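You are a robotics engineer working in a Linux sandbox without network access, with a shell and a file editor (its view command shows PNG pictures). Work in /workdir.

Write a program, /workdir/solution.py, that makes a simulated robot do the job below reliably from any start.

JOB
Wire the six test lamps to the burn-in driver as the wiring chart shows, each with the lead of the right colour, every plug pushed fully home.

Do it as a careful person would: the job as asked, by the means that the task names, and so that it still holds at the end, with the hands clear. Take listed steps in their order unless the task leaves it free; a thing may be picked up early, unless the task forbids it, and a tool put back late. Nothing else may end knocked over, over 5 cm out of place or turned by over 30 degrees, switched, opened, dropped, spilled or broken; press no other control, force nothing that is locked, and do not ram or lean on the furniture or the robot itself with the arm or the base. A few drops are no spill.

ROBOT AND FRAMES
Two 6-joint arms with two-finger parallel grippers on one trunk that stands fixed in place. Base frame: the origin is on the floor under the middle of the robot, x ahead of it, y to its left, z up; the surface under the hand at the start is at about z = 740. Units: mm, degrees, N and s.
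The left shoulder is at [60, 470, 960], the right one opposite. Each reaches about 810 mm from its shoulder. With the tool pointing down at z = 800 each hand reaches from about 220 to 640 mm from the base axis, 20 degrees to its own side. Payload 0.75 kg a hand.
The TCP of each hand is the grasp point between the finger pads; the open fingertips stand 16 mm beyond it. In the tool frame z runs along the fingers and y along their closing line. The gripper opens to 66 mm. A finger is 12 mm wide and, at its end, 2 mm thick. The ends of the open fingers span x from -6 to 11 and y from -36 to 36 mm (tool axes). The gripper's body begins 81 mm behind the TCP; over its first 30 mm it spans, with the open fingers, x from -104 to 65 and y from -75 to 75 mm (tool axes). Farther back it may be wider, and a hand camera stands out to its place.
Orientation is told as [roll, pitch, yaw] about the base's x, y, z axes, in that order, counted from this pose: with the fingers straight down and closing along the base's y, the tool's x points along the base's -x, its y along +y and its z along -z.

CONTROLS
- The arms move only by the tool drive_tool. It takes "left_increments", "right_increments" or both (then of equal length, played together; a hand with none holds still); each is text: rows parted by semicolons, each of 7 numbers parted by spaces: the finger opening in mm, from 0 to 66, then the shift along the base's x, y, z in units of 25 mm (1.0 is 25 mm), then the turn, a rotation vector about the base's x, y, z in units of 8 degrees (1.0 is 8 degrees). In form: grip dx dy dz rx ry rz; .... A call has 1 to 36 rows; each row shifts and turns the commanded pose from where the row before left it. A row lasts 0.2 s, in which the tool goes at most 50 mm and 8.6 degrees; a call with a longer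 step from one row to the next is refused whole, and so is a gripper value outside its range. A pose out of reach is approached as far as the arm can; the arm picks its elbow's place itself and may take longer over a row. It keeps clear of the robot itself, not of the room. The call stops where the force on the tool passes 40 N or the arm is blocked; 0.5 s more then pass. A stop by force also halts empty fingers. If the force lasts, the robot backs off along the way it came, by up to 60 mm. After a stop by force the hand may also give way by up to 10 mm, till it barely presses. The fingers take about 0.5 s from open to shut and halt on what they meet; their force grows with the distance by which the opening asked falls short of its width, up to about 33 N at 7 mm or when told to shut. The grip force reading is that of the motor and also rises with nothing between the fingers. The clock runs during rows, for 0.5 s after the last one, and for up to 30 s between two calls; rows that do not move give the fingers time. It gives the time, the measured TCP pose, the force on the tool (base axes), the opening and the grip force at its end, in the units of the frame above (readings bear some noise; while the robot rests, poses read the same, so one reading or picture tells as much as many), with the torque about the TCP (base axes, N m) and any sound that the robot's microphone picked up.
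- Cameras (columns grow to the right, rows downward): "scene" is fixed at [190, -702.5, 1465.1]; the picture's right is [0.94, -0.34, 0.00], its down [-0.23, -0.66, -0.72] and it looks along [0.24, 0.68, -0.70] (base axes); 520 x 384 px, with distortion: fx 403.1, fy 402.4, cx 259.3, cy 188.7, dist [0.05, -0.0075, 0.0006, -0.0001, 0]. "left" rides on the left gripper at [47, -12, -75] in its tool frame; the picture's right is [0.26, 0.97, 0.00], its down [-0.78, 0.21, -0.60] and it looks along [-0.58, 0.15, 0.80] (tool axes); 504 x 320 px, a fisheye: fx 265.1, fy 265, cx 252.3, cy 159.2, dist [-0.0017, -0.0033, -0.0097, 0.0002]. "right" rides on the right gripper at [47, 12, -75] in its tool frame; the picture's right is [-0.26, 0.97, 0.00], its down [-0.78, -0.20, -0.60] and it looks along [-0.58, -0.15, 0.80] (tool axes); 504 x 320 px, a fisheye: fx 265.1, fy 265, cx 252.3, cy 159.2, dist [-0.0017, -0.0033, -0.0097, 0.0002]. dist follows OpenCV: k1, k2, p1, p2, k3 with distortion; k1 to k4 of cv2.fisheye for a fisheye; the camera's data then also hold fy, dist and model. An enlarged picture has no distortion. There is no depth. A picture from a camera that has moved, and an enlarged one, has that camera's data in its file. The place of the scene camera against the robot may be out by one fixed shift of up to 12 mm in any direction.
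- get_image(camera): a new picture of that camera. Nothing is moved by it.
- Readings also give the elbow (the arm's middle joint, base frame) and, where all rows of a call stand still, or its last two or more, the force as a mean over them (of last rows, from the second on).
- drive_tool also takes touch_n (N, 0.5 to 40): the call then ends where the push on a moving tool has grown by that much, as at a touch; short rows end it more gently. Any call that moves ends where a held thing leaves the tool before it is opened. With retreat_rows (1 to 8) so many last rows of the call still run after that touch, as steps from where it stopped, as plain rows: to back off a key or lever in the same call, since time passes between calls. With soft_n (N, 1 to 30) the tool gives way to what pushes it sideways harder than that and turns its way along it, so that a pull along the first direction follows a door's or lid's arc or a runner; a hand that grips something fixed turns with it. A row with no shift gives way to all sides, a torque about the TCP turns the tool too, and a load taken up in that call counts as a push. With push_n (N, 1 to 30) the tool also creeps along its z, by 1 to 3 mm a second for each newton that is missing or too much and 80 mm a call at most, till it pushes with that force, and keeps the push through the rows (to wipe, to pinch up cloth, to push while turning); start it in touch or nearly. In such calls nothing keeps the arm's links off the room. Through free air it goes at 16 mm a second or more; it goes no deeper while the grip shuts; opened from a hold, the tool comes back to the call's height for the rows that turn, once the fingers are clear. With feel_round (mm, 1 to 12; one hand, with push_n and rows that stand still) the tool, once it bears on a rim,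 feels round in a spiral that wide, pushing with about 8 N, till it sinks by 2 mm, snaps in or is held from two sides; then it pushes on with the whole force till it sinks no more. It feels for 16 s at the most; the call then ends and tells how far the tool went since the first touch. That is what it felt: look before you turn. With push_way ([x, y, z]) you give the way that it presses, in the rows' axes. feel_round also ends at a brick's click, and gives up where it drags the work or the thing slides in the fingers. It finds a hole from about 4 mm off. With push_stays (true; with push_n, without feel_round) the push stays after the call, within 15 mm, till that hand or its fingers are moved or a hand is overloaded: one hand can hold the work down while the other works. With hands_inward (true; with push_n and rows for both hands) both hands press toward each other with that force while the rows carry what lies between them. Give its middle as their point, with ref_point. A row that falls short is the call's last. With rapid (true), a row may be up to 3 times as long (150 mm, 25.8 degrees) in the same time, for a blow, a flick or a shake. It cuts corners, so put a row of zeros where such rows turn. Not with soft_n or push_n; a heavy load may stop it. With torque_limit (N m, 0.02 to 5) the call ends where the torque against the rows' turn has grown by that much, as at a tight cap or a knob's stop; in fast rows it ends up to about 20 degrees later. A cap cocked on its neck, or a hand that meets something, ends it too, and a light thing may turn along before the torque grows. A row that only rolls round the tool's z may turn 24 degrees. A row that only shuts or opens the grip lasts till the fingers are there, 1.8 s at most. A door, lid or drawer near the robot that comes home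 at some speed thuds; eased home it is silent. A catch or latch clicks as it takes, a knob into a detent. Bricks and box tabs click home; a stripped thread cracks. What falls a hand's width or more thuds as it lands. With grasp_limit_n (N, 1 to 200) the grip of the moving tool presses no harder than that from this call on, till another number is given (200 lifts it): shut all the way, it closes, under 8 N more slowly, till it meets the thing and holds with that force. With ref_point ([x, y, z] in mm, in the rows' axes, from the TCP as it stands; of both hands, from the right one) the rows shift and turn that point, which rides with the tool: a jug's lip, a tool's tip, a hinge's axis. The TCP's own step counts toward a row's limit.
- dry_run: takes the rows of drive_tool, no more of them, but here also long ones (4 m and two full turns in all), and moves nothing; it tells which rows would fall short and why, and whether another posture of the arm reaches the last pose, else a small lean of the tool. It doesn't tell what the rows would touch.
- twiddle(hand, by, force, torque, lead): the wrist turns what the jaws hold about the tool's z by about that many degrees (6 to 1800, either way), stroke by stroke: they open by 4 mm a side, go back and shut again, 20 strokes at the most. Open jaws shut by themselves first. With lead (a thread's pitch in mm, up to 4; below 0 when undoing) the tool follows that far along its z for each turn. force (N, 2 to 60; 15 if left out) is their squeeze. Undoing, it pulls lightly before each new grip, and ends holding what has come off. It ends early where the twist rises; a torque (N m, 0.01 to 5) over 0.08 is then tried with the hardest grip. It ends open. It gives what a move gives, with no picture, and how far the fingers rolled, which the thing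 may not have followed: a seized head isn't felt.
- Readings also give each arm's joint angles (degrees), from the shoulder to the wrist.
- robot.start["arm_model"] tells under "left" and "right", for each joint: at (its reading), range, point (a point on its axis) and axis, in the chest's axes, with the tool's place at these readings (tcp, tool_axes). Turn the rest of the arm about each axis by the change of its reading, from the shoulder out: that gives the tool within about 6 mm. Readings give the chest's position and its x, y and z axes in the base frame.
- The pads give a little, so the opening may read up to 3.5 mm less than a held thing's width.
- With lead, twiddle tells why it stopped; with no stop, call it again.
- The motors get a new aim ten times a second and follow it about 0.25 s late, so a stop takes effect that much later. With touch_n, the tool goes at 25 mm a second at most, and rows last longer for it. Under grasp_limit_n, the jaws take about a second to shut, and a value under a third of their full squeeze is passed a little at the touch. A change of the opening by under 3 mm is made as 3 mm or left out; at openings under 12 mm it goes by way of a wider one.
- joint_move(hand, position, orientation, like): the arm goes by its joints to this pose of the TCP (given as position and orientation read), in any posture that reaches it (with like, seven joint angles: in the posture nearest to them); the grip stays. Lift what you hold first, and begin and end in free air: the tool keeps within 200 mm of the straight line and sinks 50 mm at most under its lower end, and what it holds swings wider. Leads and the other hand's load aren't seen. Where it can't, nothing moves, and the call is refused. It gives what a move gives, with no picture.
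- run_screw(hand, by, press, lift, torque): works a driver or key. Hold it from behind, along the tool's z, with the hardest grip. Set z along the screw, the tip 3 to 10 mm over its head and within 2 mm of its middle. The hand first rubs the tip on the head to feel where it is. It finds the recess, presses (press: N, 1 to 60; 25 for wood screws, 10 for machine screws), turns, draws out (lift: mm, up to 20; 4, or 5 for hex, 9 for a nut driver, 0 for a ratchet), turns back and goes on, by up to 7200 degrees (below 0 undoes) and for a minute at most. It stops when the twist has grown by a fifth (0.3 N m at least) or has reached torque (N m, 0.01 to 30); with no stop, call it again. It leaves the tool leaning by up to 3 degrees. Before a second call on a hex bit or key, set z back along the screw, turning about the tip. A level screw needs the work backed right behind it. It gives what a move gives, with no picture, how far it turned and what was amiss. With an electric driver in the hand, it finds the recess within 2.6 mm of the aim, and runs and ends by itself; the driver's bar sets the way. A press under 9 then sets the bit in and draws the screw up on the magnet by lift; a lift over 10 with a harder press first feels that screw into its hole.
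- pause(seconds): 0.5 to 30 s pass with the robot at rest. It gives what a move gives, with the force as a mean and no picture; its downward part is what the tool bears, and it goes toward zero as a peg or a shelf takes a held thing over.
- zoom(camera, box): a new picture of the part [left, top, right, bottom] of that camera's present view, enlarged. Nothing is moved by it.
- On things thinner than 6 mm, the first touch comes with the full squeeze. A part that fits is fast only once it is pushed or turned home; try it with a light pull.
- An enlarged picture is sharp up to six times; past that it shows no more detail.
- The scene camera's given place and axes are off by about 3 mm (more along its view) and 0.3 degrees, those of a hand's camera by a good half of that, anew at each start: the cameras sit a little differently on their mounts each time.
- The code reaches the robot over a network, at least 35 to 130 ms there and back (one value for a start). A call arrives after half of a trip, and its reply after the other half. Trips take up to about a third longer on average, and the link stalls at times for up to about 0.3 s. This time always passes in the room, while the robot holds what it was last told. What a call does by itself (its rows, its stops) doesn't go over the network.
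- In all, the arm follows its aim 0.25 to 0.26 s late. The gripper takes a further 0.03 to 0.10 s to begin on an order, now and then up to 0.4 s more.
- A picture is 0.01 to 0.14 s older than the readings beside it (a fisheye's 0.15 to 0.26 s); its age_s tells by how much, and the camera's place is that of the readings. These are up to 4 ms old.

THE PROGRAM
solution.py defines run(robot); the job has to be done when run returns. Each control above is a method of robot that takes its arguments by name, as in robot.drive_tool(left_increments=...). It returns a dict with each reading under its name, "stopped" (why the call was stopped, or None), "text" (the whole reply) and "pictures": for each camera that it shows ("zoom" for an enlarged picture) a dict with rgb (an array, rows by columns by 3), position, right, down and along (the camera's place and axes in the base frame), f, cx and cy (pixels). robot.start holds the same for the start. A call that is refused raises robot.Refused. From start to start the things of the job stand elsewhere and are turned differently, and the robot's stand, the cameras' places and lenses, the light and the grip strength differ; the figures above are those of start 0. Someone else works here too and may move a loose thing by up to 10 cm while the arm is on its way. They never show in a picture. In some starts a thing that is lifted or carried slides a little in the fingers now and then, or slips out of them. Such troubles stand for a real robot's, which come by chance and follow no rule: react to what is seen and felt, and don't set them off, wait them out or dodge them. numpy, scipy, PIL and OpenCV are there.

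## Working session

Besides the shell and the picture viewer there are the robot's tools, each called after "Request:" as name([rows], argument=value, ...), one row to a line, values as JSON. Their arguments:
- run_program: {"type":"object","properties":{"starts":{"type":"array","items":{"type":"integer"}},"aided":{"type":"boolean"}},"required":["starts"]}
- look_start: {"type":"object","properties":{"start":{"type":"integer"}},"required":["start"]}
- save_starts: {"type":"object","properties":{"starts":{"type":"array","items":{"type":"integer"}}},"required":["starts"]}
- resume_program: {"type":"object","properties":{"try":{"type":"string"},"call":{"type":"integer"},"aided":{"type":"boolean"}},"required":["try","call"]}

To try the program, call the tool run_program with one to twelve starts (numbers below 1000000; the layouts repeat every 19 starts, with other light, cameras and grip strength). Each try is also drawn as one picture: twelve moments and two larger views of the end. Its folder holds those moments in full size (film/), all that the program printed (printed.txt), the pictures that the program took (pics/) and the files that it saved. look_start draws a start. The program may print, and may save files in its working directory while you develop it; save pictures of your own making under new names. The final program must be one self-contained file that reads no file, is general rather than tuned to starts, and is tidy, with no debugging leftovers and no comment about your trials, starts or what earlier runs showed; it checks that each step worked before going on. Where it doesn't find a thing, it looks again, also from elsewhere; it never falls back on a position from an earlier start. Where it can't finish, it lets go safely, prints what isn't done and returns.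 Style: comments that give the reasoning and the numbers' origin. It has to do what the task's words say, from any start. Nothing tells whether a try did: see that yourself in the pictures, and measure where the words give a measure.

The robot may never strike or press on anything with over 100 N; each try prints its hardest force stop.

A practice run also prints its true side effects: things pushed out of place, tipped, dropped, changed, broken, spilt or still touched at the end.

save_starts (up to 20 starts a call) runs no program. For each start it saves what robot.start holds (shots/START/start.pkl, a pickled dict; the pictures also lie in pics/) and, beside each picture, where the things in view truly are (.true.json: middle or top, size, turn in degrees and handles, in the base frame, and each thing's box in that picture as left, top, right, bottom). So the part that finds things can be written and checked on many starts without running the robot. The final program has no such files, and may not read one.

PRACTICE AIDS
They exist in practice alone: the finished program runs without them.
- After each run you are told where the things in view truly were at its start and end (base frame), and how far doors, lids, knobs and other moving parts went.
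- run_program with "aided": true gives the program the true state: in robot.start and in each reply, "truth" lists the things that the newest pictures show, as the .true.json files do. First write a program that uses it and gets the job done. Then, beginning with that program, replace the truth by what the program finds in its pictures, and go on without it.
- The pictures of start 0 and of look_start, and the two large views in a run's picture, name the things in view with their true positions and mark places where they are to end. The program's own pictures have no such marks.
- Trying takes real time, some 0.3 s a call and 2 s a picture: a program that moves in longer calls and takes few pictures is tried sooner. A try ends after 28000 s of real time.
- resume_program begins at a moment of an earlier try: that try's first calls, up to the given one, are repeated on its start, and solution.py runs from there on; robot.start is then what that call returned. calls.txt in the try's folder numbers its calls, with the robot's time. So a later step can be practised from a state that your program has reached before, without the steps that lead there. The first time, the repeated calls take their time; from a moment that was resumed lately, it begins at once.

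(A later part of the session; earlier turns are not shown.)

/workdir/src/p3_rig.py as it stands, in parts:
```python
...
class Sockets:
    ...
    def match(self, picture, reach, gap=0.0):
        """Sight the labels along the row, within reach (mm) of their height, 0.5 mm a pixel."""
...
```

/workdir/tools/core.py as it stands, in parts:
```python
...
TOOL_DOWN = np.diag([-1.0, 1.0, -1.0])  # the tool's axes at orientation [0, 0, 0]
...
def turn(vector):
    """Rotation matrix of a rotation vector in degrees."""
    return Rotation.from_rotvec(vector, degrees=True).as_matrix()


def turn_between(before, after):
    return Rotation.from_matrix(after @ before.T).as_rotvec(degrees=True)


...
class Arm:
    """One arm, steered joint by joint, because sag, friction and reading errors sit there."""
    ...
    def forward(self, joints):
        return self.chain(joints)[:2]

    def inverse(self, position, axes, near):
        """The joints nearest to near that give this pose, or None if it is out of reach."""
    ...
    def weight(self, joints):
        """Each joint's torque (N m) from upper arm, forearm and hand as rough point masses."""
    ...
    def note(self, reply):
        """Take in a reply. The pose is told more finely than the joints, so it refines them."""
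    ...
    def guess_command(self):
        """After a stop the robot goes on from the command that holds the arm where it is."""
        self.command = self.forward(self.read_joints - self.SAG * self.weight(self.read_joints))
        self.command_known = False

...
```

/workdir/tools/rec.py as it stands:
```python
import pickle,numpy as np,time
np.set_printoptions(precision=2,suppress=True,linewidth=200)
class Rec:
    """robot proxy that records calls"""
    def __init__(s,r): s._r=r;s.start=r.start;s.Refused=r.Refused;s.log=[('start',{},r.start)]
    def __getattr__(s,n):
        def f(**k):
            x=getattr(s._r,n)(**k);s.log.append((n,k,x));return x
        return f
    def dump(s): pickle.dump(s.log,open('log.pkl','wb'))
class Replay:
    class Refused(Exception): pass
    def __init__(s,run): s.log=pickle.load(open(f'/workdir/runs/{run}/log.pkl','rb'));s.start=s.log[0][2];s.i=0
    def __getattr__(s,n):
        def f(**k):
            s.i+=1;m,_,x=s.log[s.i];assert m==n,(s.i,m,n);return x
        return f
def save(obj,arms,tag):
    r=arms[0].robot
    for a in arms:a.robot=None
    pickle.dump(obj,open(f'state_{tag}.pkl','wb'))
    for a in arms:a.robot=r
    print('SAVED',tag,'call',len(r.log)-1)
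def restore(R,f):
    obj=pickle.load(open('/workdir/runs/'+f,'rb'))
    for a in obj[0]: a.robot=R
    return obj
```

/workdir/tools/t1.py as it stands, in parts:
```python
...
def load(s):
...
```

```bash
cd /workdir && cat > tools/an8.py <<'E'
import sys; sys.path.insert(0,'/workdir/tools')
from core import *
from rec import *
import os
def series(run,hand):
    R=Replay(run);a=Arm(R,hand);a.robot=None;out=[];cmd=a.command;go=np.ones(6);lost=True
    for i,(n,k,x) in enumerate(R.log[1:],1):
        if n=='joint_move' and k['hand']==hand:
            cmd=[np.array(k['position']),Rotation.from_euler('xyz',k['orientation'],degrees=True).as_matrix()@TOOL_DOWN];a.note(x);continue
        elif n=='drive_tool' and hand+'_increments' in k:
            qp=a.inverse(*cmd,a.read_joints);a.note(x)
            if x['stopped']: a.guess_command();cmd=a.command;lost=True;continue
            m=0
            for r in k[hand+'_increments'].split(';'):
                v=np.array(r.split(),float);cmd=[cmd[0]+25*v[1:4],turn(8*v[4:])@cmd[1]]
                if np.abs(v[1:]).max()>0:
                    qc=a.inverse(*cmd,qp);go=np.where(abs(qc-qp)>.02,np.sign(qc-qp),go);qp=qc;m+=1
        else: continue
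        q=a.read_joints;p=a.forward(q)[0]
        if m<2 or (v[0]==0 and p[0]>503) or v[0]in(22,25): continue
        out.append((i,lost,cmd,q,go,a.weight(q),v[0]));lost=False
    return a,out
if __name__=='__main__':
  pickle.dump({(r,h):series(r,h) for r in sys.argv[1:] for h in('left','right')},open('tmp/lag.pkl','wb'))
E
python3 tools/an8.py 023_start0 023_start1 023_start4; cat > /tmp/a.py <<'E'
import sys; sys.path.insert(0,'/workdir/tools')
from core import *
from rec import *
D=pickle.load(open('tmp/lag.pkl','rb'))
def sim(g,gl,LAG=np.array([0.17,1.17,0.47,0.15,0.2,0.17]),SAG=np.array([0,.125,.06,.5,.5,0]),k=.05,show=False):
  E=[]
  for key,(a,o) in D.items():
    lag=LAG.copy()
    for i,lost,cmd,q,go,W,grip in o:
        if lost: off=np.zeros(6);n=0
        L=lag*[1,1+k*(W[1]-12),1,1,1,1];qa=q+go*L-SAG*W
        p,T=a.forward(qa);e=np.r_[p-cmd[0],turn_between(cmd[1],T)]-off
        if n>2:
            E.append(e)
            r=a.inverse(cmd[0]+off[:3],turn(off[3:])@cmd[1],qa)-qa;lag+=gl*go*np.clip(r,-.5,.5)
        n+=1;off+=max(1/n,g)*e
        if show and (n<4 or n%25==0 or abs(e[:3]).max()>5):print(key[0][-1],key[1],i,n,grip,off,e[:3],lag)
  E=np.array(E);print(g,gl,k,1.48*np.median(abs(E),0),np.percentile(abs(E),95,0))
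sim(.2,.05,show=True)
for g,gl in((.1,.05),(.3,.05),(.5,.05),(.3,0),(.3,.12)):sim(g,gl)
sim(.3,.05,k=0)
E
python3 /tmp/a.py
```

```text
0 left 2 1 66.0 [ 0.29 -0.01  0.02 -0.04  0.46 -0.14] [ 0.29 -0.01  0.02] [0.17 1.17 0.47 0.15 0.2  0.17]
0 left 5 2 66.0 [ 0.46 -0.57 -0.79  0.02  0.33 -0.02] [ 0.35 -1.13 -1.62] [0.17 1.17 0.47 0.15 0.2  0.17]
0 left 7 3 66.0 [ 0.38 -0.63 -0.62 -0.01  0.22 -0.05] [-0.23 -0.18  0.52] [0.17 1.17 0.47 0.15 0.2  0.17]
0 left 163 25 0.0 [ 0.19  0.49 -0.87  0.09  0.12  0.13] [-0.7  -0.34 -0.02] [0.18 1.21 0.52 0.09 0.22 0.16]
0 left 223 35 66.0 [ 0.63  0.86 -0.09  0.09  0.16  0.09] [-0.7   3.54 -6.01] [0.16 1.19 0.46 0.1  0.26 0.17]
0 left 335 50 50.0 [-0.08  1.   -1.06  0.15  0.19  0.09] [-0.72  0.26  0.95] [0.17 1.17 0.43 0.08 0.2  0.11]
0 left 385 59 0.0 [-1.15  1.06 -1.77  0.22  0.39  0.06] [-5.48  3.13 -3.81] [0.17 1.18 0.4  0.08 0.21 0.08]
0 left 409 68 66.0 [-1.25  2.1  -2.01  0.24  0.28 -0.03] [-1.75  3.11 -5.7 ] [0.18 1.17 0.4  0.09 0.24 0.1 ]
0 left 483 75 66.0 [ 0.07  0.67 -1.13  0.22  0.23  0.01] [ 0.13 -1.15  1.55] [0.16 1.19 0.41 0.13 0.26 0.12]
0 left 623 99 66.0 [-1.24  0.99 -2.03  0.32  0.26  0.02] [-4.35  2.16 -6.68] [0.16 1.21 0.46 0.15 0.18 0.13]
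0 left 625 100 66.0 [-0.93  0.95 -1.59  0.27  0.27  0.04] [ 1.56 -0.2   2.17] [0.17 1.2  0.47 0.13 0.17 0.12]
0 right 4 1 66.0 [ 0.52  0.51 -1.56 -0.15  0.36  0.13] [ 0.52  0.51 -1.56] [0.17 1.17 0.47 0.15 0.2  0.17]
0 right 32 2 66.0 [ 0.02  1.02 -1.33 -0.16  0.18  0.09] [-1.    1.03  0.45] [0.17 1.17 0.47 0.15 0.2  0.17]
0 right 34 3 66.0 [ 0.73  0.33 -0.88 -0.13  0.11  0.09] [ 2.12 -2.08  1.36] [0.17 1.17 0.47 0.15 0.2  0.17]
0 right 78 25 66.0 [-0.24  0.16  0.09  0.01  0.07 -0.02] [-0.18 -1.3   0.4 ] [0.15 1.18 0.43 0.22 0.2  0.24]
0 right 82 27 66.0 [-0.71 -0.79 -1.28 -0.12  0.13 -0.09] [-1.76 -4.05 -5.91] [0.15 1.19 0.43 0.19 0.16 0.22]
0 right 118 39 0.0 [-1.04 -0.58 -0.72 -0.3   0.14  0.05] [-2.33 -4.33 -5.29] [0.14 1.17 0.44 0.12 0.22 0.19]
0 right 190 50 50.0 [-0.43 -0.25 -0.01 -0.06 -0.01  0.11] [-0.52 -0.04  0.72] [0.1  1.16 0.47 0.09 0.26 0.16]
0 right 316 75 66.0 [-0.29  0.54 -0.96 -0.02 -0.    0.09] [1.4  0.54 0.02] [0.13 1.13 0.45 0.04 0.24 0.19]
0 right 450 100 0.0 [-0.66  1.05 -0.51  0.1   0.01  0.06] [0.32 0.19 0.16] [0.16 1.16 0.54 0.12 0.26 0.31]
0 right 544 125 50.0 [-1.2   0.39 -0.96  0.13 -0.01  0.09] [-0.13  1.09 -0.49] [0.14 1.16 0.5  0.04 0.27 0.16]
0 right 634 150 66.0 [-0.73  0.3  -1.58  0.11 -0.02  0.22] [-0.14  0.21 -0.51] [0.13 1.16 0.51 0.1  0.2  0.17]
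0 right 696 175 66.0 [-0.52  1.14 -2.17  0.09  0.04  0.34] [ 0.74  1.96 -0.41] [0.11 1.16 0.51 0.15 0.26 0.19]
1 left 2 1 66.0 [-0.89 -0.41 -0.94  0.05  0.37 -0.03] [-0.89 -0.41 -0.94] [0.17 1.17 0.47 0.15 0.2  0.17]
1 left 5 2 66.0 [-0.48 -0.08 -0.75 -0.01  0.28 -0.18] [0.83 0.67 0.39] [0.17 1.17 0.47 0.15 0.2  0.17]
1 left 7 3 66.0 [-0.11 -0.03 -0.3  -0.04  0.22 -0.09] [1.11 0.14 1.32] [0.17 1.17 0.47 0.15 0.2  0.17]
1 left 187 25 66.0 [-0.55  0.63 -0.14  0.11  0.04 -0.06] [-0.15  0.58  1.4 ] [0.15 1.25 0.5  0.14 0.21 0.16]
1 left 223 31 66.0 [-1.59  0.96 -1.36  0.14  0.18 -0.11] [-3.3   4.02 -6.23] [0.14 1.24 0.46 0.14 0.21 0.17]
1 left 288 50 66.0 [-0.95 -0.98 -0.23 -0.11 -0.03 -0.02] [-0.95 -0.47  0.32] [0.16 1.24 0.48 0.15 0.26 0.21]
1 left 370 67 3.0 [-1.19 -0.15  0.68 -0.1  -0.23  0.  ] [ 2.46 -1.66  9.29] [0.12 1.22 0.42 0.1  0.22 0.18]
1 left 376 69 0.0 [-1.45  0.48 -0.8  -0.07 -0.15  0.02] [-1.43  2.69 -5.03] [0.11 1.21 0.4  0.15 0.18 0.22]
1 left 394 75 3.0 [-0.7  -0.02 -0.09 -0.05 -0.11  0.12] [ 1.23 -0.61  1.43] [0.12 1.18 0.39 0.14 0.2  0.18]
1 left 578 100 66.0 [-0.59  0.49 -0.32 -0.06 -0.11  0.12] [-0.83  0.35  0.01] [0.14 1.25 0.48 0.11 0.2  0.13]
1 left 678 125 50.0 [-2.36 -0.43 -0.55 -0.   -0.09  0.21] [-1.64 -0.52 -0.22] [0.16 1.27 0.48 0.15 0.23 0.17]
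1 right 4 1 66.0 [-1.11 -0.61 -0.67 -0.14  0.35 -0.03] [-1.11 -0.61 -0.67] [0.17 1.17 0.47 0.15 0.2  0.17]
1 right 32 2 66.0 [-0.64 -0.59  0.04 -0.03  0.17 -0.01] [0.94 0.03 1.42] [0.17 1.17 0.47 0.15 0.2  0.17]
1 right 34 3 66.0 [-0.72 -0.83 -0.36 -0.1   0.12 -0.  ] [-0.22 -0.71 -1.2 ] [0.17 1.17 0.47 0.15 0.2  0.17]
1 right 78 25 66.0 [-0.93 -0.99 -1.53 -0.14  0.04 -0.03] [-1.34 -2.41 -3.7 ] [0.17 1.2  0.38 0.1  0.1  0.17]
1 right 204 50 50.0 [-0.54  0.31 -0.09  0.04 -0.02 -0.02] [ 0.11 -0.8   0.53] [0.19 1.24 0.36 0.15 0.11 0.25]
1 right 421 75 50.0 [-1.23  0.26  0.17 -0.08  0.05 -0.04] [0.   0.05 0.84] [0.17 1.26 0.36 0.13 0.12 0.19]
1 right 511 100 66.0 [-1.49  0.54  0.37 -0.1   0.05 -0.21] [-0.46 -0.29 -0.36] [0.15 1.22 0.38 0.18 0.21 0.18]
1 right 651 125 66.0 [-2.22  0.35  0.43 -0.1   0.03 -0.16] [-0.04  0.27  0.3 ] [0.16 1.25 0.36 0.2  0.2  0.18]
4 left 2 1 66.0 [ 0.5  -0.3   0.11 -0.05  0.16  0.06] [ 0.5  -0.3   0.11] [0.17 1.17 0.47 0.15 0.2  0.17]
4 left 5 2 66.0 [ 0.31 -0.41  0.09 -0.03  0.13  0.05] [-0.37 -0.22 -0.03] [0.17 1.17 0.47 0.15 0.2  0.17]
4 left 7 3 66.0 [ 0.61  0.01  0.02 -0.05  0.13  0.03] [ 0.9   1.25 -0.21] [0.17 1.17 0.47 0.15 0.2  0.17]
4 left 119 25 0.0 [ 0.2   0.59 -1.31  0.16  0.14 -0.  ] [-1.16 -0.27  0.27] [0.15 1.22 0.43 0.11 0.18 0.26]
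4 left 131 28 3.0 [ 0.53  0.28  0.49  0.04  0.04 -0.02] [ 1.53 -1.17  6.66] [0.16 1.18 0.42 0.11 0.16 0.27]
4 left 184 1 66.0 [-0.38  0.09 -0.78  0.13 -0.06 -0.01] [-0.38  0.09 -0.78] [0.18 1.17 0.39 0.12 0.15 0.27]
4 left 200 2 66.0 [-0.22  0.02 -0.86  0.16  0.06 -0.14] [ 0.33 -0.15 -0.16] [0.18 1.17 0.39 0.12 0.15 0.27]
4 left 202 3 66.0 [-0.26  0.1  -0.83  0.21  0.07 -0.13] [-0.14  0.26  0.1 ] [0.18 1.17 0.39 0.12 0.15 0.27]
4 left 495 24 66.0 [ 0.65 -1.25 -1.    0.11 -0.09 -0.01] [ 2.64  0.85 -5.  ] [0.18 1.17 0.33 0.18 0.22 0.26]
4 left 497 25 66.0 [ 1.1  -1.57 -1.6   0.14 -0.06 -0.03] [ 2.25 -1.6  -3.02] [0.2  1.2  0.34 0.19 0.24 0.26]
4 left 607 50 66.0 [ 1.46 -2.7  -3.35  0.47  0.12  0.09] [ 0.08 -0.31 -1.18] [0.17 1.22 0.42 0.13 0.22 0.2 ]
4 left 721 75 66.0 [ 1.83 -3.12 -3.58  0.58  0.27 -0.09] [-0.3   0.17 -0.85] [0.16 1.24 0.49 0.19 0.2  0.22]
4 right 4 1 66.0 [-0.8   0.9  -0.54 -0.15  0.27  0.13] [-0.8   0.9  -0.54] [0.17 1.17 0.47 0.15 0.2  0.17]
4 right 32 2 66.0 [-0.28  0.77 -0.48 -0.11  0.18  0.07] [ 1.03 -0.28  0.12] [0.17 1.17 0.47 0.15 0.2  0.17]
4 right 34 3 66.0 [-0.24  0.48 -0.43 -0.15  0.06  0.1 ] [ 0.14 -0.87  0.15] [0.17 1.17 0.47 0.15 0.2  0.17]
4 right 76 24 66.0 [ 0.07 -1.3  -1.85 -0.22  0.13 -0.01] [-1.33 -3.47 -5.93] [0.17 1.18 0.44 0.14 0.2  0.15]
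4 right 78 25 66.0 [ 0.45 -1.13 -1.67 -0.15  0.12  0.03] [1.87 0.86 0.91] [0.17 1.19 0.41 0.15 0.19 0.13]
4 right 281 50 0.0 [ 0.99  0.29 -3.92 -0.09  0.71  0.19] [-0.25 -1.43  0.17] [0.16 1.19 0.47 0.17 0.29 0.23]
4 right 342 75 0.0 [ 0.89  0.34 -4.39 -0.05  0.77  0.12] [ 0.73  0.15 -0.09] [0.17 1.18 0.44 0.1  0.2  0.15]
4 right 431 1 66.0 [-0.26 -1.06 -0.65 -0.04 -0.02 -0.04] [-0.26 -1.06 -0.65] [0.18 1.21 0.45 0.14 0.21 0.19]
4 right 440 2 66.0 [-0.18 -0.72 -0.5  -0.05  0.05 -0.09] [0.16 0.68 0.3 ] [0.18 1.21 0.45 0.14 0.21 0.19]
4 right 442 3 66.0 [-0.2  -0.92 -0.42 -0.12  0.06  0.  ] [-0.06 -0.61  0.23] [0.18 1.21 0.45 0.14 0.21 0.19]
4 right 465 1 66.0 [-0.31 -0.3   0.11  0.31  0.08 -0.04] [-0.31 -0.3   0.11] [0.18 1.18 0.42 0.12 0.21 0.19]
4 right 476 1 66.0 [ 0.33 -0.99 -0.8  -0.24 -0.15 -0.02] [ 0.33 -0.99 -0.8 ] [0.18 1.18 0.42 0.12 0.21 0.19]
4 right 478 2 66.0 [-0.02 -0.6  -1.32 -0.14 -0.09 -0.05] [-0.69  0.78 -1.03] [0.18 1.18 0.42 0.12 0.21 0.19]
4 right 480 3 66.0 [-0.01 -0.57 -1.05 -0.09 -0.12  0.  ] [0.01 0.1  0.79] [0.18 1.18 0.42 0.12 0.21 0.19]
4 right 546 25 66.0 [-0.6  -0.5  -0.69 -0.1   0.08  0.01] [-0.63  0.34 -0.36] [0.18 1.19 0.42 0.08 0.2  0.1 ]
4 right 660 50 66.0 [-1.34 -0.19 -1.41 -0.11  0.12  0.07] [-1.02 -0.42 -0.35] [0.19 1.23 0.49 0.16 0.23 0.09]
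4 right 774 75 66.0 [-1.06 -0.31 -1.11 -0.08  0.01  0.15] [0.12 0.4  0.01] [0.16 1.29 0.56 0.15 0.23 0.04]
0.2 0.05 0.05 [0.7  0.72 0.86 0.17 0.16 0.16] [1.65 1.83 2.43 0.37 0.33 0.32]
0.1 0.05 0.05 [0.69 0.71 0.83 0.17 0.16 0.16] [1.73 1.86 2.69 0.38 0.35 0.32]
0.3 0.05 0.05 [0.72 0.72 0.87 0.17 0.16 0.17] [1.71 1.84 2.46 0.39 0.34 0.33]
0.5 0.05 0.05 [0.8  0.75 0.94 0.19 0.18 0.17] [1.75 2.   2.7  0.41 0.36 0.34]
0.3 0 0.05 [0.72 0.74 0.95 0.17 0.17 0.16] [1.71 1.93 2.54 0.38 0.35 0.34]
0.3 0.12 0.05 [0.76 0.75 0.9  0.18 0.17 0.17] [1.77 1.93 2.58 0.39 0.37 0.34]
0.3 0.05 0 [0.73 0.74 1.09 0.17 0.18 0.17] [1.69 1.83 2.46 0.38 0.37 0.33]
```

```bash
cd /workdir && cat > /tmp/a.py <<'E'
import sys; sys.path.insert(0,'/workdir/tools')
from rec import *
import re
for run in('023_start0','023_start1','023_start4'):
  L=Replay(run).log
  for i,(n,k,x) in enumerate(L[1:],1):
    if n in('get_image','zoom'):continue
    t=[l for l in x['text'].split('\n') if not re.match(r'(left_|right_|time_s|chest|stops so far|heard|(left|right) joints allow)',l)]
    if t:print(run,i,n,t)
E
python3 /tmp/a.py | cut -c1-420
```

```text
023_start4 179 drive_tool ['stopped in row 6 (left hand): the held thing left the tool; the commanded pose is now the measured one']
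023_start4 426 drive_tool ['stopped in row 4 (right hand): the held thing left the tool; the commanded pose is now the measured one']
023_start4 460 drive_tool ['stopped in row 3 (right hand): the force on the tool passed its limit at 46 N (the readings are from after the stop); the commanded pose is now the measured one']
023_start4 471 drive_tool ['stopped in row 3 (right hand): the held thing left the tool; the commanded pose is now the measured one']
```

```bash
cd /workdir && cat > /tmp/a.py <<'E'
import sys; sys.path.insert(0,'/workdir/tools')
from core import *
from rec import *
D=pickle.load(open('tmp/lag.pkl','rb'))
LAG=np.array([0.17,1.17,0.47,0.15,0.2,0.17]);SAG=np.array([0,.125,.06,.5,.5,0])
for key,lo,hi in((('023_start4','right'),70,285),(('023_start4','left'),225,575)):
    a,o=D[key]
    for i,lost,cmd,q,go,W,grip in o:
        L=LAG*[1,1+.05*(W[1]-12),1,1,1,1];qa=q+go*L-SAG*W
        p,T=a.forward(qa);e=np.r_[p-cmd[0],turn_between(cmd[1],T)]
        if lo<i<hi:print(key[1][0],i,int(grip),e.round(1),a.forward(q)[0].round(),q.round())
E
python3 /tmp/a.py | tr -s ' '
```

```text
r 72 66 [ 1.3 -0.6 0.1 0.1 0.2 -0.1] [ 418. -125. 854.] [45. 36. 76. -2. 69. 46.]
r 74 66 [ 0.2 -0.6 -0.3 -0.2 0.1 0.1] [415. -57. 842.] [42. 35. 85. 30. 45. 23.]
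r 76 66 [-1. -4.1 -6.5 -0.7 0.3 0.1] [388. 84. 820.] [ 61. 49. 67. -10. 32. 73.]
r 78 66 [ 2.1 -0.4 -0.8 0.1 0.1 0.2] [ 348. -399. 958.] [ 15. -7. 118. -2. 71. 16.]
r 84 66 [-0.1 -0.9 -0.4 -0.2 -0. -0.2] [403. -90. 848.] [45. 33. 84. 11. 55. 39.]
r 86 66 [-0.3 -0.4 -0.2 -0.2 0.2 -0.1] [433. -57. 841.] [40. 38. 81. 29. 48. 23.]
r 88 66 [ 0.8 -1. -1. -0.1 -0. 0. ] [349. -32. 849.] [54. 34. 81. 9. 55. 50.]
r 90 66 [-0.1 -0.7 -0.6 0. 0.2 -0.1] [ 419. -124. 846.] [ 48. 33. 84. -11. 58. 53.]
r 92 50 [ 0.2 -0.8 -1.1 -0. -0. -0.2] [ 417. -341. 831.] [ 17. 13. 122. 11. 33. -36.]
r 94 3 [ 0.5 0.1 -0.1 -0.1 0.2 -0.1] [ 432. -324. 774.] [ 18. 25. 118. 14. 26. -41.]
r 98 0 [ 0.9 -0.4 -0.8 0.1 0. -0.2] [451. -76. 820.] [43. 36. 89. 12. 31. 36.]
r 100 0 [-0.1 -2.6 -0. -0.4 0.1 -0.1] [ 430. -327. 759.] [ 18. 27. 119. 15. 24. -42.]
r 104 66 [ 0.7 -1.2 -1.4 -0. 0. 0.2] [461. -86. 878.] [43. 35. 75. 3. 55. 43.]
r 106 66 [-0.3 -0.8 -1.2 0.2 0.1 0.1] [ 346. -399. 959.] [ 15. -8. 118. -2. 71. 16.]
r 203 66 [ 1.6 0.3 -3.7 0.1 0.6 -0. ] [362. -54. 847.] [51. 33. 84. 10. 54. 46.]
r 205 66 [ 1.3 1.3 -4.3 0.1 1. 0.1] [ 348. -397. 955.] [ 15. -6. 118. -2. 71. 17.]
r 217 66 [ 1.5 0.9 -3.9 0.1 0.5 0.3] [400. -45. 841.] [51. 35. 82. 0. 47. 52.]
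r 219 66 [ 1.8 0.9 -4.8 0.3 0.9 0.2] [ 348. -398. 955.] [ 15. -7. 118. -2. 71. 16.]
r 255 66 [ 1.2 0.8 -3.6 0.2 0.5 0. ] [ 412. -238. 854.] [32. 29. 90. 4. 72. 31.]
r 257 50 [ 1.5 0.8 -3.9 -0.1 0.7 0.1] [ 402. -255. 830.] [ 34. 18. 113. -6. 41. 18.]
r 259 3 [ 1.4 0.3 -4.3 -0.1 0.8 0.2] [ 413. -250. 772.] [ 34. 28. 111. -6. 33. 18.]
r 263 0 [ 1.3 0.7 -4.3 0.1 0.5 0.4] [ 453. -243. 822.] [ 33. 27. 100. -9. 47. 38.]
r 265 0 [ 0.2 0.9 -4.2 -0.3 0.9 0.3] [ 412. -250. 758.] [ 34. 30. 111. -7. 31. 18.]
r 269 66 [ 0.7 0.2 -4.4 0.2 0.8 0.3] [ 479. -231. 888.] [30. 31. 78. -2. 73. 32.]
r 271 66 [ 0.8 0.7 -3.2 0.3 0.5 0.2] [ 414. -238. 856.] [32. 28. 90. 4. 72. 31.]
r 273 50 [ 1.1 0.8 -3.8 -0.3 0.8 0.2] [ 401. -257. 831.] [ 33. 18. 113. -4. 41. 10.]
r 275 3 [ 0.7 0.2 -4.5 -0.2 0.7 0.4] [ 411. -251. 775.] [ 33. 27. 112. -4. 33. 10.]
r 279 0 [ 1.1 1.1 -4.1 -0. 0.8 0.4] [ 450. -243. 826.] [ 33. 27. 100. -9. 47. 38.]
r 281 0 [ 0.7 -1. -3.7 -0.3 0.9 0. ] [ 411. -252. 759.] [ 33. 30. 112. -5. 31. 11.]
l 226 0 [-0.2 -0.5 0.8 0.3 0.1 -0.1] [421. -26. 766.] [ 64. 59. 59. -43. 54. 87.]
l 230 66 [-0.1 -0.7 0.9 -0.1 0.2 0. ] [440. 221. 857.] [32. 33. 82. 3. 74. 31.]
l 232 50 [ 0.6 -0.6 0.8 -0.2 0.2 0. ] [444. 204. 831.] [ 45. 38. 83. -27. 71. 123.]
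l 234 3 [-0.1 -0.1 0.7 0.1 0.1 -0. ] [454. 233. 778.] [ 42. 42. 87. -30. 62. 124.]
l 238 0 [ 0.1 -0.5 0.7 0.2 0. 0. ] [452. 11. 826.] [ 52. 40. 81. -15. 26. 67.]
l 240 0 [-1.8 2.6 -3.8 0.6 0.4 -0. ] [490. 14. 796.] [47. 49. 70. -0. 32. 49.]
l 241 0 [ 0.7 -0.2 0.3 0.2 -0. -0.1] [500. 13. 799.] [46. 50. 67. 0. 34. 48.]
l 250 66 [ 1.7 -1.3 -0.6 -0.4 -0.2 0.1] [432. 170. 852.] [38. 37. 75. 3. 76. 37.]
l 252 66 [ 0.2 -0.9 -0.1 -0. 0.1 0.1] [449. 145. 844.] [ 43. 33. 84. -11. 56. 49.]
l 254 66 [-0.3 -1. -0.5 0.1 -0. 0.1] [352. 398. 959.] [ 16. -7. 118. -3. 69. 17.]
l 392 50 [ 0.6 -0.9 0.9 -0.3 -0.3 -0.4] [404. 16. 822.] [ 54. 36. 89. -10. 26. 13.]
l 394 3 [-0.2 -1.3 -0.1 0.1 -0.2 -0.2] [424. -27. 771.] [55. 50. 73. -9. 28. 11.]
l 398 0 [-0.3 -3. 3.8 0.1 -0.4 -0.1] [469. -8. 768.] [ 58. 61. 51. -34. 55. 75.]
l 402 66 [-0.4 -1.4 -1.7 -0.1 -0.1 0. ] [448. 145. 842.] [ 43. 34. 84. -11. 56. 49.]
l 404 66 [ 0. -1.9 -1.7 0.2 -0. 0.2] [352. 397. 958.] [ 16. -7. 118. -3. 69. 17.]
l 495 66 [ 3.2 -1.2 -4.2 0.3 -0. 0.1] [432. 122. 838.] [ 47. 35. 82. -12. 57. 53.]
l 497 66 [ 2.3 -2.6 -4.7 0.3 0.2 -0.1] [355. 397. 955.] [ 16. -6. 118. -3. 69. 17.]
l 501 66 [ 2.8 -2.5 -4. 0.6 0.1 -0.2] [463. 243. 850.] [29. 36. 79. 2. 76. 29.]
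l 503 66 [ 2. -1.8 -4. 0.7 0.3 0.1] [375. 240. 852.] [ 35. 23. 101. 3. 66. 33.]
l 505 66 [ 2.7 -1.6 -4. 0.3 -0.1 -0. ] [459. 367. 851.] [15. 27. 94. -1. 70. 15.]
l 507 66 [ 2.7 -1.8 -5.3 0.6 0.3 -0.1] [371. 361. 853.] [ 19. 14. 115. 1. 61. 18.]
l 509 66 [ 3.3 -2.1 -4.5 0.5 0.3 0.3] [353. 399. 955.] [ 16. -7. 118. -3. 69. 17.]
l 549 50 [ 2.9 -3.5 -3.3 0.3 -0.2 0.1] [439. 36. 821.] [ 51. 38. 86. -13. 28. 18.]
l 551 3 [ 2.8 -3.7 -4. 0.4 -0.1 0. ] [463. -8. 772.] [51. 51. 70. -8. 30. 11.]
l 557 66 [ 2.8 -3.3 -4. 0.3 0.2 -0.2] [367. 34. 849.] [52. 36. 79. 9. 55. 48.]
l 559 66 [ 1.7 -2.2 -4.6 0.5 0.4 0.1] [371. 45. 843.] [44. 35. 85. 34. 52. 22.]
l 561 66 [ 2.7 -3.6 -3.5 0.4 0.3 -0. ] [443. 40. 841.] [42. 40. 76. 27. 48. 26.]
l 563 66 [ 1.3 -2.2 -4.2 0.6 0.3 -0. ] [376. 121. 853.] [46. 36. 78. 5. 75. 45.]
l 565 66 [ 2.1 -3.9 -3.5 0.2 0.3 0.1] [334. -86. 837.] [63. 43. 73. 5. 34. 62.]
l 567 66 [ 2.5 -2.3 -3.7 0.2 0.3 0.1] [431. 122. 843.] [ 47. 34. 83. -11. 57. 52.]
l 569 66 [ 2.4 -3.7 -5.4 0.5 -0. 0. ] [351. 396. 955.] [ 16. -7. 119. -3. 68. 17.]
l 573 66 [ 1.6 -2.6 -3.6 0.4 0.2 0.1] [370. 242. 853.] [ 35. 22. 102. 4. 66. 33.]
```

```bash
cd /workdir && wc -l src/*.py tools/*.py && cat src/p1_base.py src/p2_arm.py
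```

```text
   154 src/p1_base.py
   214 src/p2_arm.py
   276 src/p3_rig.py
    89 src/p4_plug.py
    41 src/p5_outline.py
   264 src/p6_hand.py
   208 src/p7_job.py
    17 tools/an1.py
    16 tools/an2.py
     5 tools/an3.py
     4 tools/an4.py
     9 tools/an5.py
    32 tools/an6.py
    37 tools/an7.py
    24 tools/an8.py
    24 tools/ba1.py
    80 tools/ba2.py
    17 tools/ba3.py
    32 tools/ba4.py
     4 tools/build.py
    26 tools/cam.py
    15 tools/col.py
  1288 tools/core.py
   110 tools/dev.py
    44 tools/harness.py
    32 tools/kin.py
    13 tools/mont.py
    17 tools/plot.py
    27 tools/rec.py
     3 tools/sol_dev.py
    12 tools/sv.py
    38 tools/t1.py
     7 tools/t2.py
    19 tools/t3.py
    40 tools/t4.py
    25 tools/tk.py
    10 tools/tk2.py
    17 tools/tk3.py
  3290 total
"""Wire six test lamps to the burn-in driver as the wiring chart shows.

1. Each hand looks along the row of sockets. The labels over the holes give the sockets'
   places and, in the same fit, how far each arm truly is from its readings.
2. The chart is read: which outlet and which lamp belong to each colour.
3. Plug by plug: find it, take it by its sides, measure how it lies in the fingers, set its
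   pin into the hole, and push while twisting a little until it is heard to snap home.

Units are mm, degrees and N. Places are in the base frame unless said otherwise.
"""
import functools
import itertools

import cv2
import numpy as np
from scipy.optimize import least_squares, linear_sum_assignment
from scipy.spatial.transform import Rotation

X, Y, Z = np.eye(3)
TOOL_DOWN = np.diag([-1.0, 1.0, -1.0])  # the tool's axes at orientation [0, 0, 0]
TABLE = 740.0                           # from the task
FINGERTIP = 16.0                        # beyond the TCP, from the task

# Sizes of the parts, measured in enlarged pictures.
SOCKET_HEIGHT = 45.0    # the holes over the table
LABEL_HEIGHT = 26.0     # the middle of a label's drawing below, over its hole
GLYPH_CELL = 1.5        # one character of that drawing, on the lamps and the driver
# A finger as two convex parts, blade and root (tool axes, y from its inner face).
FINGER_TIP = [(8, 0, 16), (-3, 0, 16), (8, 2, 16)]
FINGER_WAIST = [(20, 0, -26), (20, 19, -26), (-13, 0, -26)]
FINGER_PARTS = (np.array(FINGER_TIP + FINGER_WAIST),
                np.array(FINGER_WAIST + [(28, 3, -36), (28, 27, -36), (36, 60, -50),
                                         (20, 60, -75), (20, 3, -72), (-20, 0, -62)]))
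GLYPH_ROWS = {
    @ART@}


def parse_glyphs():
    """The drawings as ink shares from 0 to 1, with a blank column on each side."""
    glyphs = {}
    for names, text in GLYPH_ROWS.items():
        for name, rows in zip(names, zip(*(line.split() for line in text.strip().splitlines()))):
            glyphs[name] = np.float32([[".-+*#".index(c) / 4 for c in f".{row}."] for row in rows])
    return glyphs


GLYPHS = parse_glyphs()
OUTLETS, LAMPS = GLYPH_ROWS


class Setback(Exception):
    """A step did not work; the caller may try it another way."""


# ---------------------------------------------------------------- geometry and pictures

def unit(v):
    return v / np.linalg.norm(v, axis=-1, keepdims=True)


def turn(vector):
    """Rotation matrix of a rotation vector in degrees."""
    return Rotation.from_rotvec(vector, degrees=True).as_matrix()


def turn_between(before, after):
    return Rotation.from_matrix(after @ before.T).as_rotvec(degrees=True)


def hand_axes(pitch=0.0, roll=0.0, heading=0.0):
    """Tool axes: fingers swung forward by pitch, then rolled about the heading."""
    return turn(heading * Z) @ turn(roll * X) @ turn(-pitch * Y) @ TOOL_DOWN


def wrap(angle):
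    return (angle + 180.0) % 360.0 - 180.0


def peak(scores):
    """Best score, and its place (column, row) from the map's middle, between pixels."""
    _, best, _, (u, v) = cv2.minMaxLoc(scores[1:-1, 1:-1])
    lines = scores[v + 1, u:u + 3], scores[v:v + 3, u + 1]
    fine = [0.5 * (a - c) / min(a + c - 2 * b, -1e-6) for a, b, c in lines]
    return best, np.array([u, v]) + np.clip(fine, -1, 1) + 1.5 - np.array(scores.shape[::-1]) / 2


def correlate(image, template):
    """Normalised correlation; a faint chequer keeps blank areas from matching."""
    chequer = (np.indices(image.shape).sum(axis=0) % 2 * 6).astype(np.float32)
    return cv2.matchTemplate(image + chequer, template, cv2.TM_CCOEFF_NORMED)


class Picture:
    """A hand camera's picture, with the camera's true place as far as it is known."""

    def __init__(self, arm, data):
        self.arm, self.joints, self.opening = arm, arm.read_joints, arm.opening
        self.rgb = np.asarray(data["rgb"], np.float32)
        self.grey = self.rgb.mean(axis=2)
        self.focal = np.array([data["f"], data.get("fy", data["f"])])
        self.centre = np.array([data["cx"], data["cy"]])
        self.fisheye = data["dist"] if data.get("model") == "fisheye" else None
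        axes = Rotation.from_matrix(np.array([data[k] for k in ("right", "down", "along")]).T)
        tcp, tool = arm.forward(self.joints)
        self.mount = (np.array(data["position"]) - tcp) @ tool
        self.mount_axes = tool.T @ axes.as_matrix()
        self.place()

    def place(self):
        self.position, self.axes = self.arm.camera_pose(
            self.joints, self.mount, self.mount_axes, self.arm.errors)

    def project(self, points):
        local = (points - self.position) @ self.axes
        side, depth = local[..., :2], local[..., 2:]
        if self.fisheye is None:
            return side / np.maximum(depth, 1.0) * self.focal + self.centre
        radius = np.linalg.norm(side, axis=-1, keepdims=True) + 1e-9
        angle = np.arctan2(radius, depth)
        bent = angle * np.polyval([*self.fisheye[3::-1], 1.0], np.minimum(angle, 1.2) ** 2)
        return side / radius * bent * self.focal + self.centre

    def shows(self, points, margin=0):
        pixels = self.project(points)
        size = np.array(self.grey.shape[::-1])
        return np.all((pixels >= margin) & (pixels <= size - 1 - margin), axis=-1)

    def sample(self, image, points):
        """What the image (rgb, grey or a mask of the same size) shows at a grid of points."""
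        pixels = self.project(points).astype(np.float32)
        return cv2.remap(image, pixels, None, cv2.INTER_LINEAR, borderMode=cv2.BORDER_REPLICATE)

    def finger_mask(self, margin, shift=0.0, sides=(-1, 1)):
        """Where the fingers are in the picture, widened by margin (mm at the fingertips)."""
        mask = np.zeros(self.grey.shape, np.uint8)
        for side, part in itertools.product(sides, FINGER_PARTS):
            corners = (part + self.opening / 2 * Y) * [1, side, 1] + shift * Y
            places = self.position + (corners - self.mount) @ self.mount_axes @ self.axes.T
            cv2.fillConvexPoly(mask, cv2.convexHull(np.int32(self.project(places))), 1)
        size = 2 * int(margin * self.focal[0] / 95) + 1  # the tips are 95 mm from the camera
        return cv2.dilate(mask, cv2.getStructuringElement(cv2.MORPH_ELLIPSE, (size, size)))

    def clear(self, points):
        """Which points of a grid are in the picture and not behind a finger."""
        return self.shows(points, 2) & (self.sample(self.finger_mask(2.0), points) == 0)


def plane_grid(middle, right, down, columns, rows):
    """Points of a plane round its middle; right and down are the steps of one pixel."""
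    u = np.arange(columns) - (columns - 1) / 2
    v = np.arange(rows) - (rows - 1) / 2
    return middle + u[None, :, None] * right + v[:, None, None] * down


# ---------------------------------------------------------------- the arms

class Arm:
    """One arm, steered joint by joint, because sag, friction and reading errors sit there."""

    JOINTS = [0, 1, 3, 4, 5, 6]  # the third of the seven readings is no joint
    # Measured on the arms, shoulder to wrist: how far a moving joint trails its command
    # (degrees), how far weight pulls it down (degrees per N m), its stiffness (N m per degree).
    LAG = np.array([0.15, 1.12, 0.47, 0.1, 0.26, 0.1])
    SAG = np.array([0.0, 0.12, 0.06, 0.0, 0.0, 0.0])
    STIFFNESS = np.array([2.8, 2.4, 7.0, 1.0, 1.4, 0.5])
    # Likely size of what the readings miss: six joint zeros, the give of two wrist joints
    # (degrees per N m), the camera's shift (mm) and turn (degrees) on its mount.
    ERROR_SIZES = np.array([0.6] * 3 + [2.5] * 3 + [0.2] * 2 + [1.2] * 3 + [0.2] * 3)

    def __init__(self, robot, hand):
        self.robot, self.hand = robot, hand
        self.side = 1.0 if hand == "left" else -1.0
        model = robot.start["arm_model"][hand]
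        chest, chest_axes = (np.array(robot.start[f"chest {k}"]) for k in ("position", "axes"))
        self.zero = np.array(model["at"])[self.JOINTS]
        self.limits = np.array(model["range"])[self.JOINTS].T
        self.pivots = chest + np.array(model["point"])[self.JOINTS] @ chest_axes
        self.hinges = unit(np.array(model["axis"])[self.JOINTS] @ chest_axes)
        self.zero_tcp = chest + np.array(model["tcp"]) @ chest_axes
        self.zero_axes = Rotation.from_matrix((model["tool_axes"] @ chest_axes).T).as_matrix()
        self.errors = np.zeros(len(self.ERROR_SIZES))
        self.lag = np.array([-self.LAG, self.LAG])  # going backward and forward; refined in use
        self.going = np.ones(6, int)                # the way each joint last went, as that row
        self.grip, self.snapped = 66.0, False
        self.note(robot.start)
        self.guess_command()
        self.lens = Picture(self, robot.start["pictures"][hand])

    def chain(self, joints):
        """TCP, tool axes, and each joint's axis and pivot; joints may be a stack."""
        steps = turn(((joints - self.zero)[..., None] * self.hinges).reshape(-1, 3))
        steps = np.moveaxis(steps.reshape(*joints.shape, 3, 3), -3, 0)
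        axes, shift = np.broadcast_to(np.eye(3), steps[0].shape), 0.0
        hinges, pivots = [], []
        for hinge, pivot, step in zip(self.hinges, self.pivots, steps):
            hinges.append(axes @ hinge)
            pivots.append(axes @ pivot + shift)
            axes = axes @ step
            shift = pivots[-1] - axes @ pivot
        tcp = axes @ self.zero_tcp + shift
        return tcp, axes @ self.zero_axes, np.array(hinges), np.array(pivots)

    def forward(self, joints):
        return self.chain(joints)[:2]

    def inverse(self, position, axes, near):
        """The joints nearest to near that give this pose, or None if it is out of reach."""
        joints, lever = np.array(near, float), 200.0  # a turn counts as the hand's length does
        for _ in range(40):
            tcp, tool, hinges, pivots = self.chain(joints)
            miss = np.r_[position - tcp, lever * np.radians(turn_between(tool, axes))]
            if np.abs(miss).max() < 0.005:
                return joints
            effect = np.c_[np.cross(hinges, tcp - pivots), lever * hinges]
            step = np.degrees(np.linalg.solve(effect @ effect.T + 0.01 * np.eye(6), effect @ miss))
            joints += step * min(1.0, 20.0 / np.abs(step).max())
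        return None

    def weight(self, joints):
        """Each joint's torque (N m) from upper arm, forearm and hand as rough point masses."""
        tcp, tool, hinges, pivots = self.chain(joints)
        masses = ((2, (pivots[1] + pivots[2]) / 2, 1.5), (3, (pivots[2] + pivots[4]) / 2, 1.5),
                  (6, tcp - 100 * tool[..., 2], 1.0))
        torque = np.zeros(hinges.shape[:-1])
        for count, place, kg in masses:
            moment = np.cross(place - pivots[:count], -0.00981 * kg * Z)
            torque[:count] += np.sum(hinges[:count] * moment, axis=-1)
        return torque.T

    def misreading(self, joints, errors):
        """True joint angles less the read ones."""
        return errors[:6] + np.r_[0, 0, 0, errors[6:8], 0] * self.weight(joints)

    def camera_pose(self, joints, mount, mount_axes, errors):
        tcp, tool = self.forward(joints + self.misreading(joints, errors))
        position = tcp + np.einsum("...ij,...j->...i", tool, mount + errors[8:11])
        return position, tool @ turn(errors[11:]) @ mount_axes

    @property
    def joints(self):
        return self.read_joints + self.misreading(self.read_joints, self.errors)

    @property
    def pose(self):
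        return self.forward(self.joints)

    def note(self, reply):
        """Take in a reply. The pose is told more finely than the joints, so it refines them."""
        position, orientation, angles, self.opening = (
            reply[f"{self.hand}_{key}"]
            for key in ("position", "orientation", "joint angles", "gripper_width"))
        axes = Rotation.from_euler("xyz", orientation, degrees=True).as_matrix() @ TOOL_DOWN
        rough = np.array(angles, float)[self.JOINTS]
        fine = self.inverse(np.array(position), axes, rough)
        self.read_joints = rough if fine is None or np.abs(fine - rough).max() > 5 else fine
        self.snapped |= "snap" in str(reply.get("heard", ""))

    def guess_command(self):
        """After a stop the robot goes on from the command that holds the arm where it is."""
        self.command = self.forward(self.read_joints - self.SAG * self.weight(self.read_joints))
        self.command_known = False

    def strain(self, position, axes):
        """How awkward a pose is: 0 is easy, over 1 is to be avoided, inf is out of reach.

        Near full stretch (606 mm, shoulder to wrist) the joints' friction reads as 30 N and
        more and trips the force stop; with a straight wrist the forearm spins round.
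        """
        toward = position - self.pivots[0]
        swing = -self.side * np.degrees(np.arctan2(toward[1], toward[0]))
        joints = self.inverse(position, axes, [swing, 35, 90, 0, 50, swing])
        if joints is None or np.any((joints < self.limits[0] + 5) | (joints > self.limits[1] - 5)):
            return np.inf
        pivots = self.chain(joints)[3]
        stretch = np.linalg.norm(pivots[4] - pivots[1])
        terms = (stretch - 440) / 110, (40 - joints[4]) / 26, (abs(joints[3]) - 50) / 50
        return float(np.sum(np.maximum(terms, 0.0) ** 4))

    def aim(self, joints, torque=0.0):
        """The pose to command so that the arm comes to these true joints and gives that torque."""
        read = joints - self.misreading(joints, self.errors)
        lead = self.lag[self.going, range(6)] - self.SAG * self.weight(joints)
        return self.forward(read + lead + torque / self.STIFFNESS)

    def head(self, change):
        """Note which way the joints are about to go; one that hardly moves stays as it was."""
        self.going = np.where(np.abs(change) > 0.02, change > 0, self.going)

    def send(self, poses, still=0, **options):
        """Command these poses row by row, then stand still for so many rows."""
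        rows = []
        for position, axes in poses:
            shift, twist = position - self.command[0], turn_between(self.command[1], axes)
            parts = int(max(np.linalg.norm(shift) / 48, np.linalg.norm(twist) / 8.3)) + 1
            rows += [np.r_[shift / 25, twist / 8] / parts] * parts
            self.command = position, axes
        rows += [np.zeros(6)] * still
        for first in range(0, len(rows), 36):
            text = ";".join(" ".join(f"{v:.5f}" for v in (self.grip, *row))
                            for row in rows[first:first + 36])
            reply = self.robot.drive_tool(**{f"{self.hand}_increments": text}, **options)
            self.note(reply)
            if reply["stopped"] or "out of reach" in reply["text"]:
                self.guess_command()
                raise Setback(f"the {self.hand} arm stopped: {reply['stopped'] or 'out of reach'}")

    def move(self, *waypoints, step=35.0, still=0, free=True):
        """Go in straight lines through true poses, step mm a row, slowing at the end.

        After a move through free air, what the joints still lack refines their lag.
        """
        joints, poses = self.joints, []
        position, axes = self.forward(joints)
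        for index, (goal, goal_axes) in enumerate(waypoints, 1):
            shift, twist = goal - position, turn_between(axes, goal_axes)
            rows = int(max(np.linalg.norm(shift) / step, np.linalg.norm(twist) / 6.0)) + 1
            shares = np.arange(1.0, rows + 1) / rows
            if index == len(waypoints):
                shares = np.r_[shares[:-1], 1 - 0.25 / rows, 1.0]
            for share in shares:
                ahead = self.inverse(position + share * shift, turn(share * twist) @ axes, joints)
                if ahead is None:
                    raise Setback(f"the {self.hand} arm does not reach {np.round(goal)}")
                self.head(ahead - joints)
                joints = ahead
                poses.append(self.aim(joints))
            position, axes = goal, goal_axes
        self.send(poses, still)
        if free and self.command_known:
            self.lag[self.going, range(6)] += 0.25 * np.clip(joints - self.joints, -0.7, 0.7)

    def set_grip(self, opening, rows=3):
        self.grip = opening
        self.send([], rows)

    def settle_command(self):
        """Rows are only steps, so a joint move to the spot (in free air) fixes their origin."""
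        if self.command_known:
            return
        position, axes = self.command[0] + 5 * Z, self.command[1]
        orientation = Rotation.from_matrix(axes @ TOOL_DOWN).as_euler("xyz", degrees=True)
        try:
            self.note(self.robot.joint_move(
                hand=self.hand, position=position.tolist(), orientation=orientation.tolist(),
                like=np.insert(self.read_joints, 2, 0.0).tolist()))
        except self.robot.Refused:
            return  # the guess is good to a few millimetres, and will do till the next time
        self.command, self.command_known = (position, axes), True

    @property
    def rest(self):
        """High over the table in front of its own shoulder, out of the other arm's way."""
        return np.array([350.0, 390.0 * self.side, TABLE + 220]), hand_axes()

    def look(self):
        return Picture(self, self.robot.get_image(camera=self.hand)["pictures"][self.hand])

    def zoom(self, point, radius):
        """An enlarged picture of what lies within that radius of a point."""
        self.lens.joints = self.read_joints
        self.lens.place()
        size = np.array(self.lens.grey.shape[::-1])
        half = min(self.lens.focal[0] * radius / np.linalg.norm(point - self.lens.position), 150)
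        middle = np.clip(self.lens.project(point), half, size - half)
        box = [int(v) for v in (*(middle - half), *(middle + half))]
        return Picture(self, self.robot.zoom(camera=self.hand, box=box)["pictures"]["zoom"])
```

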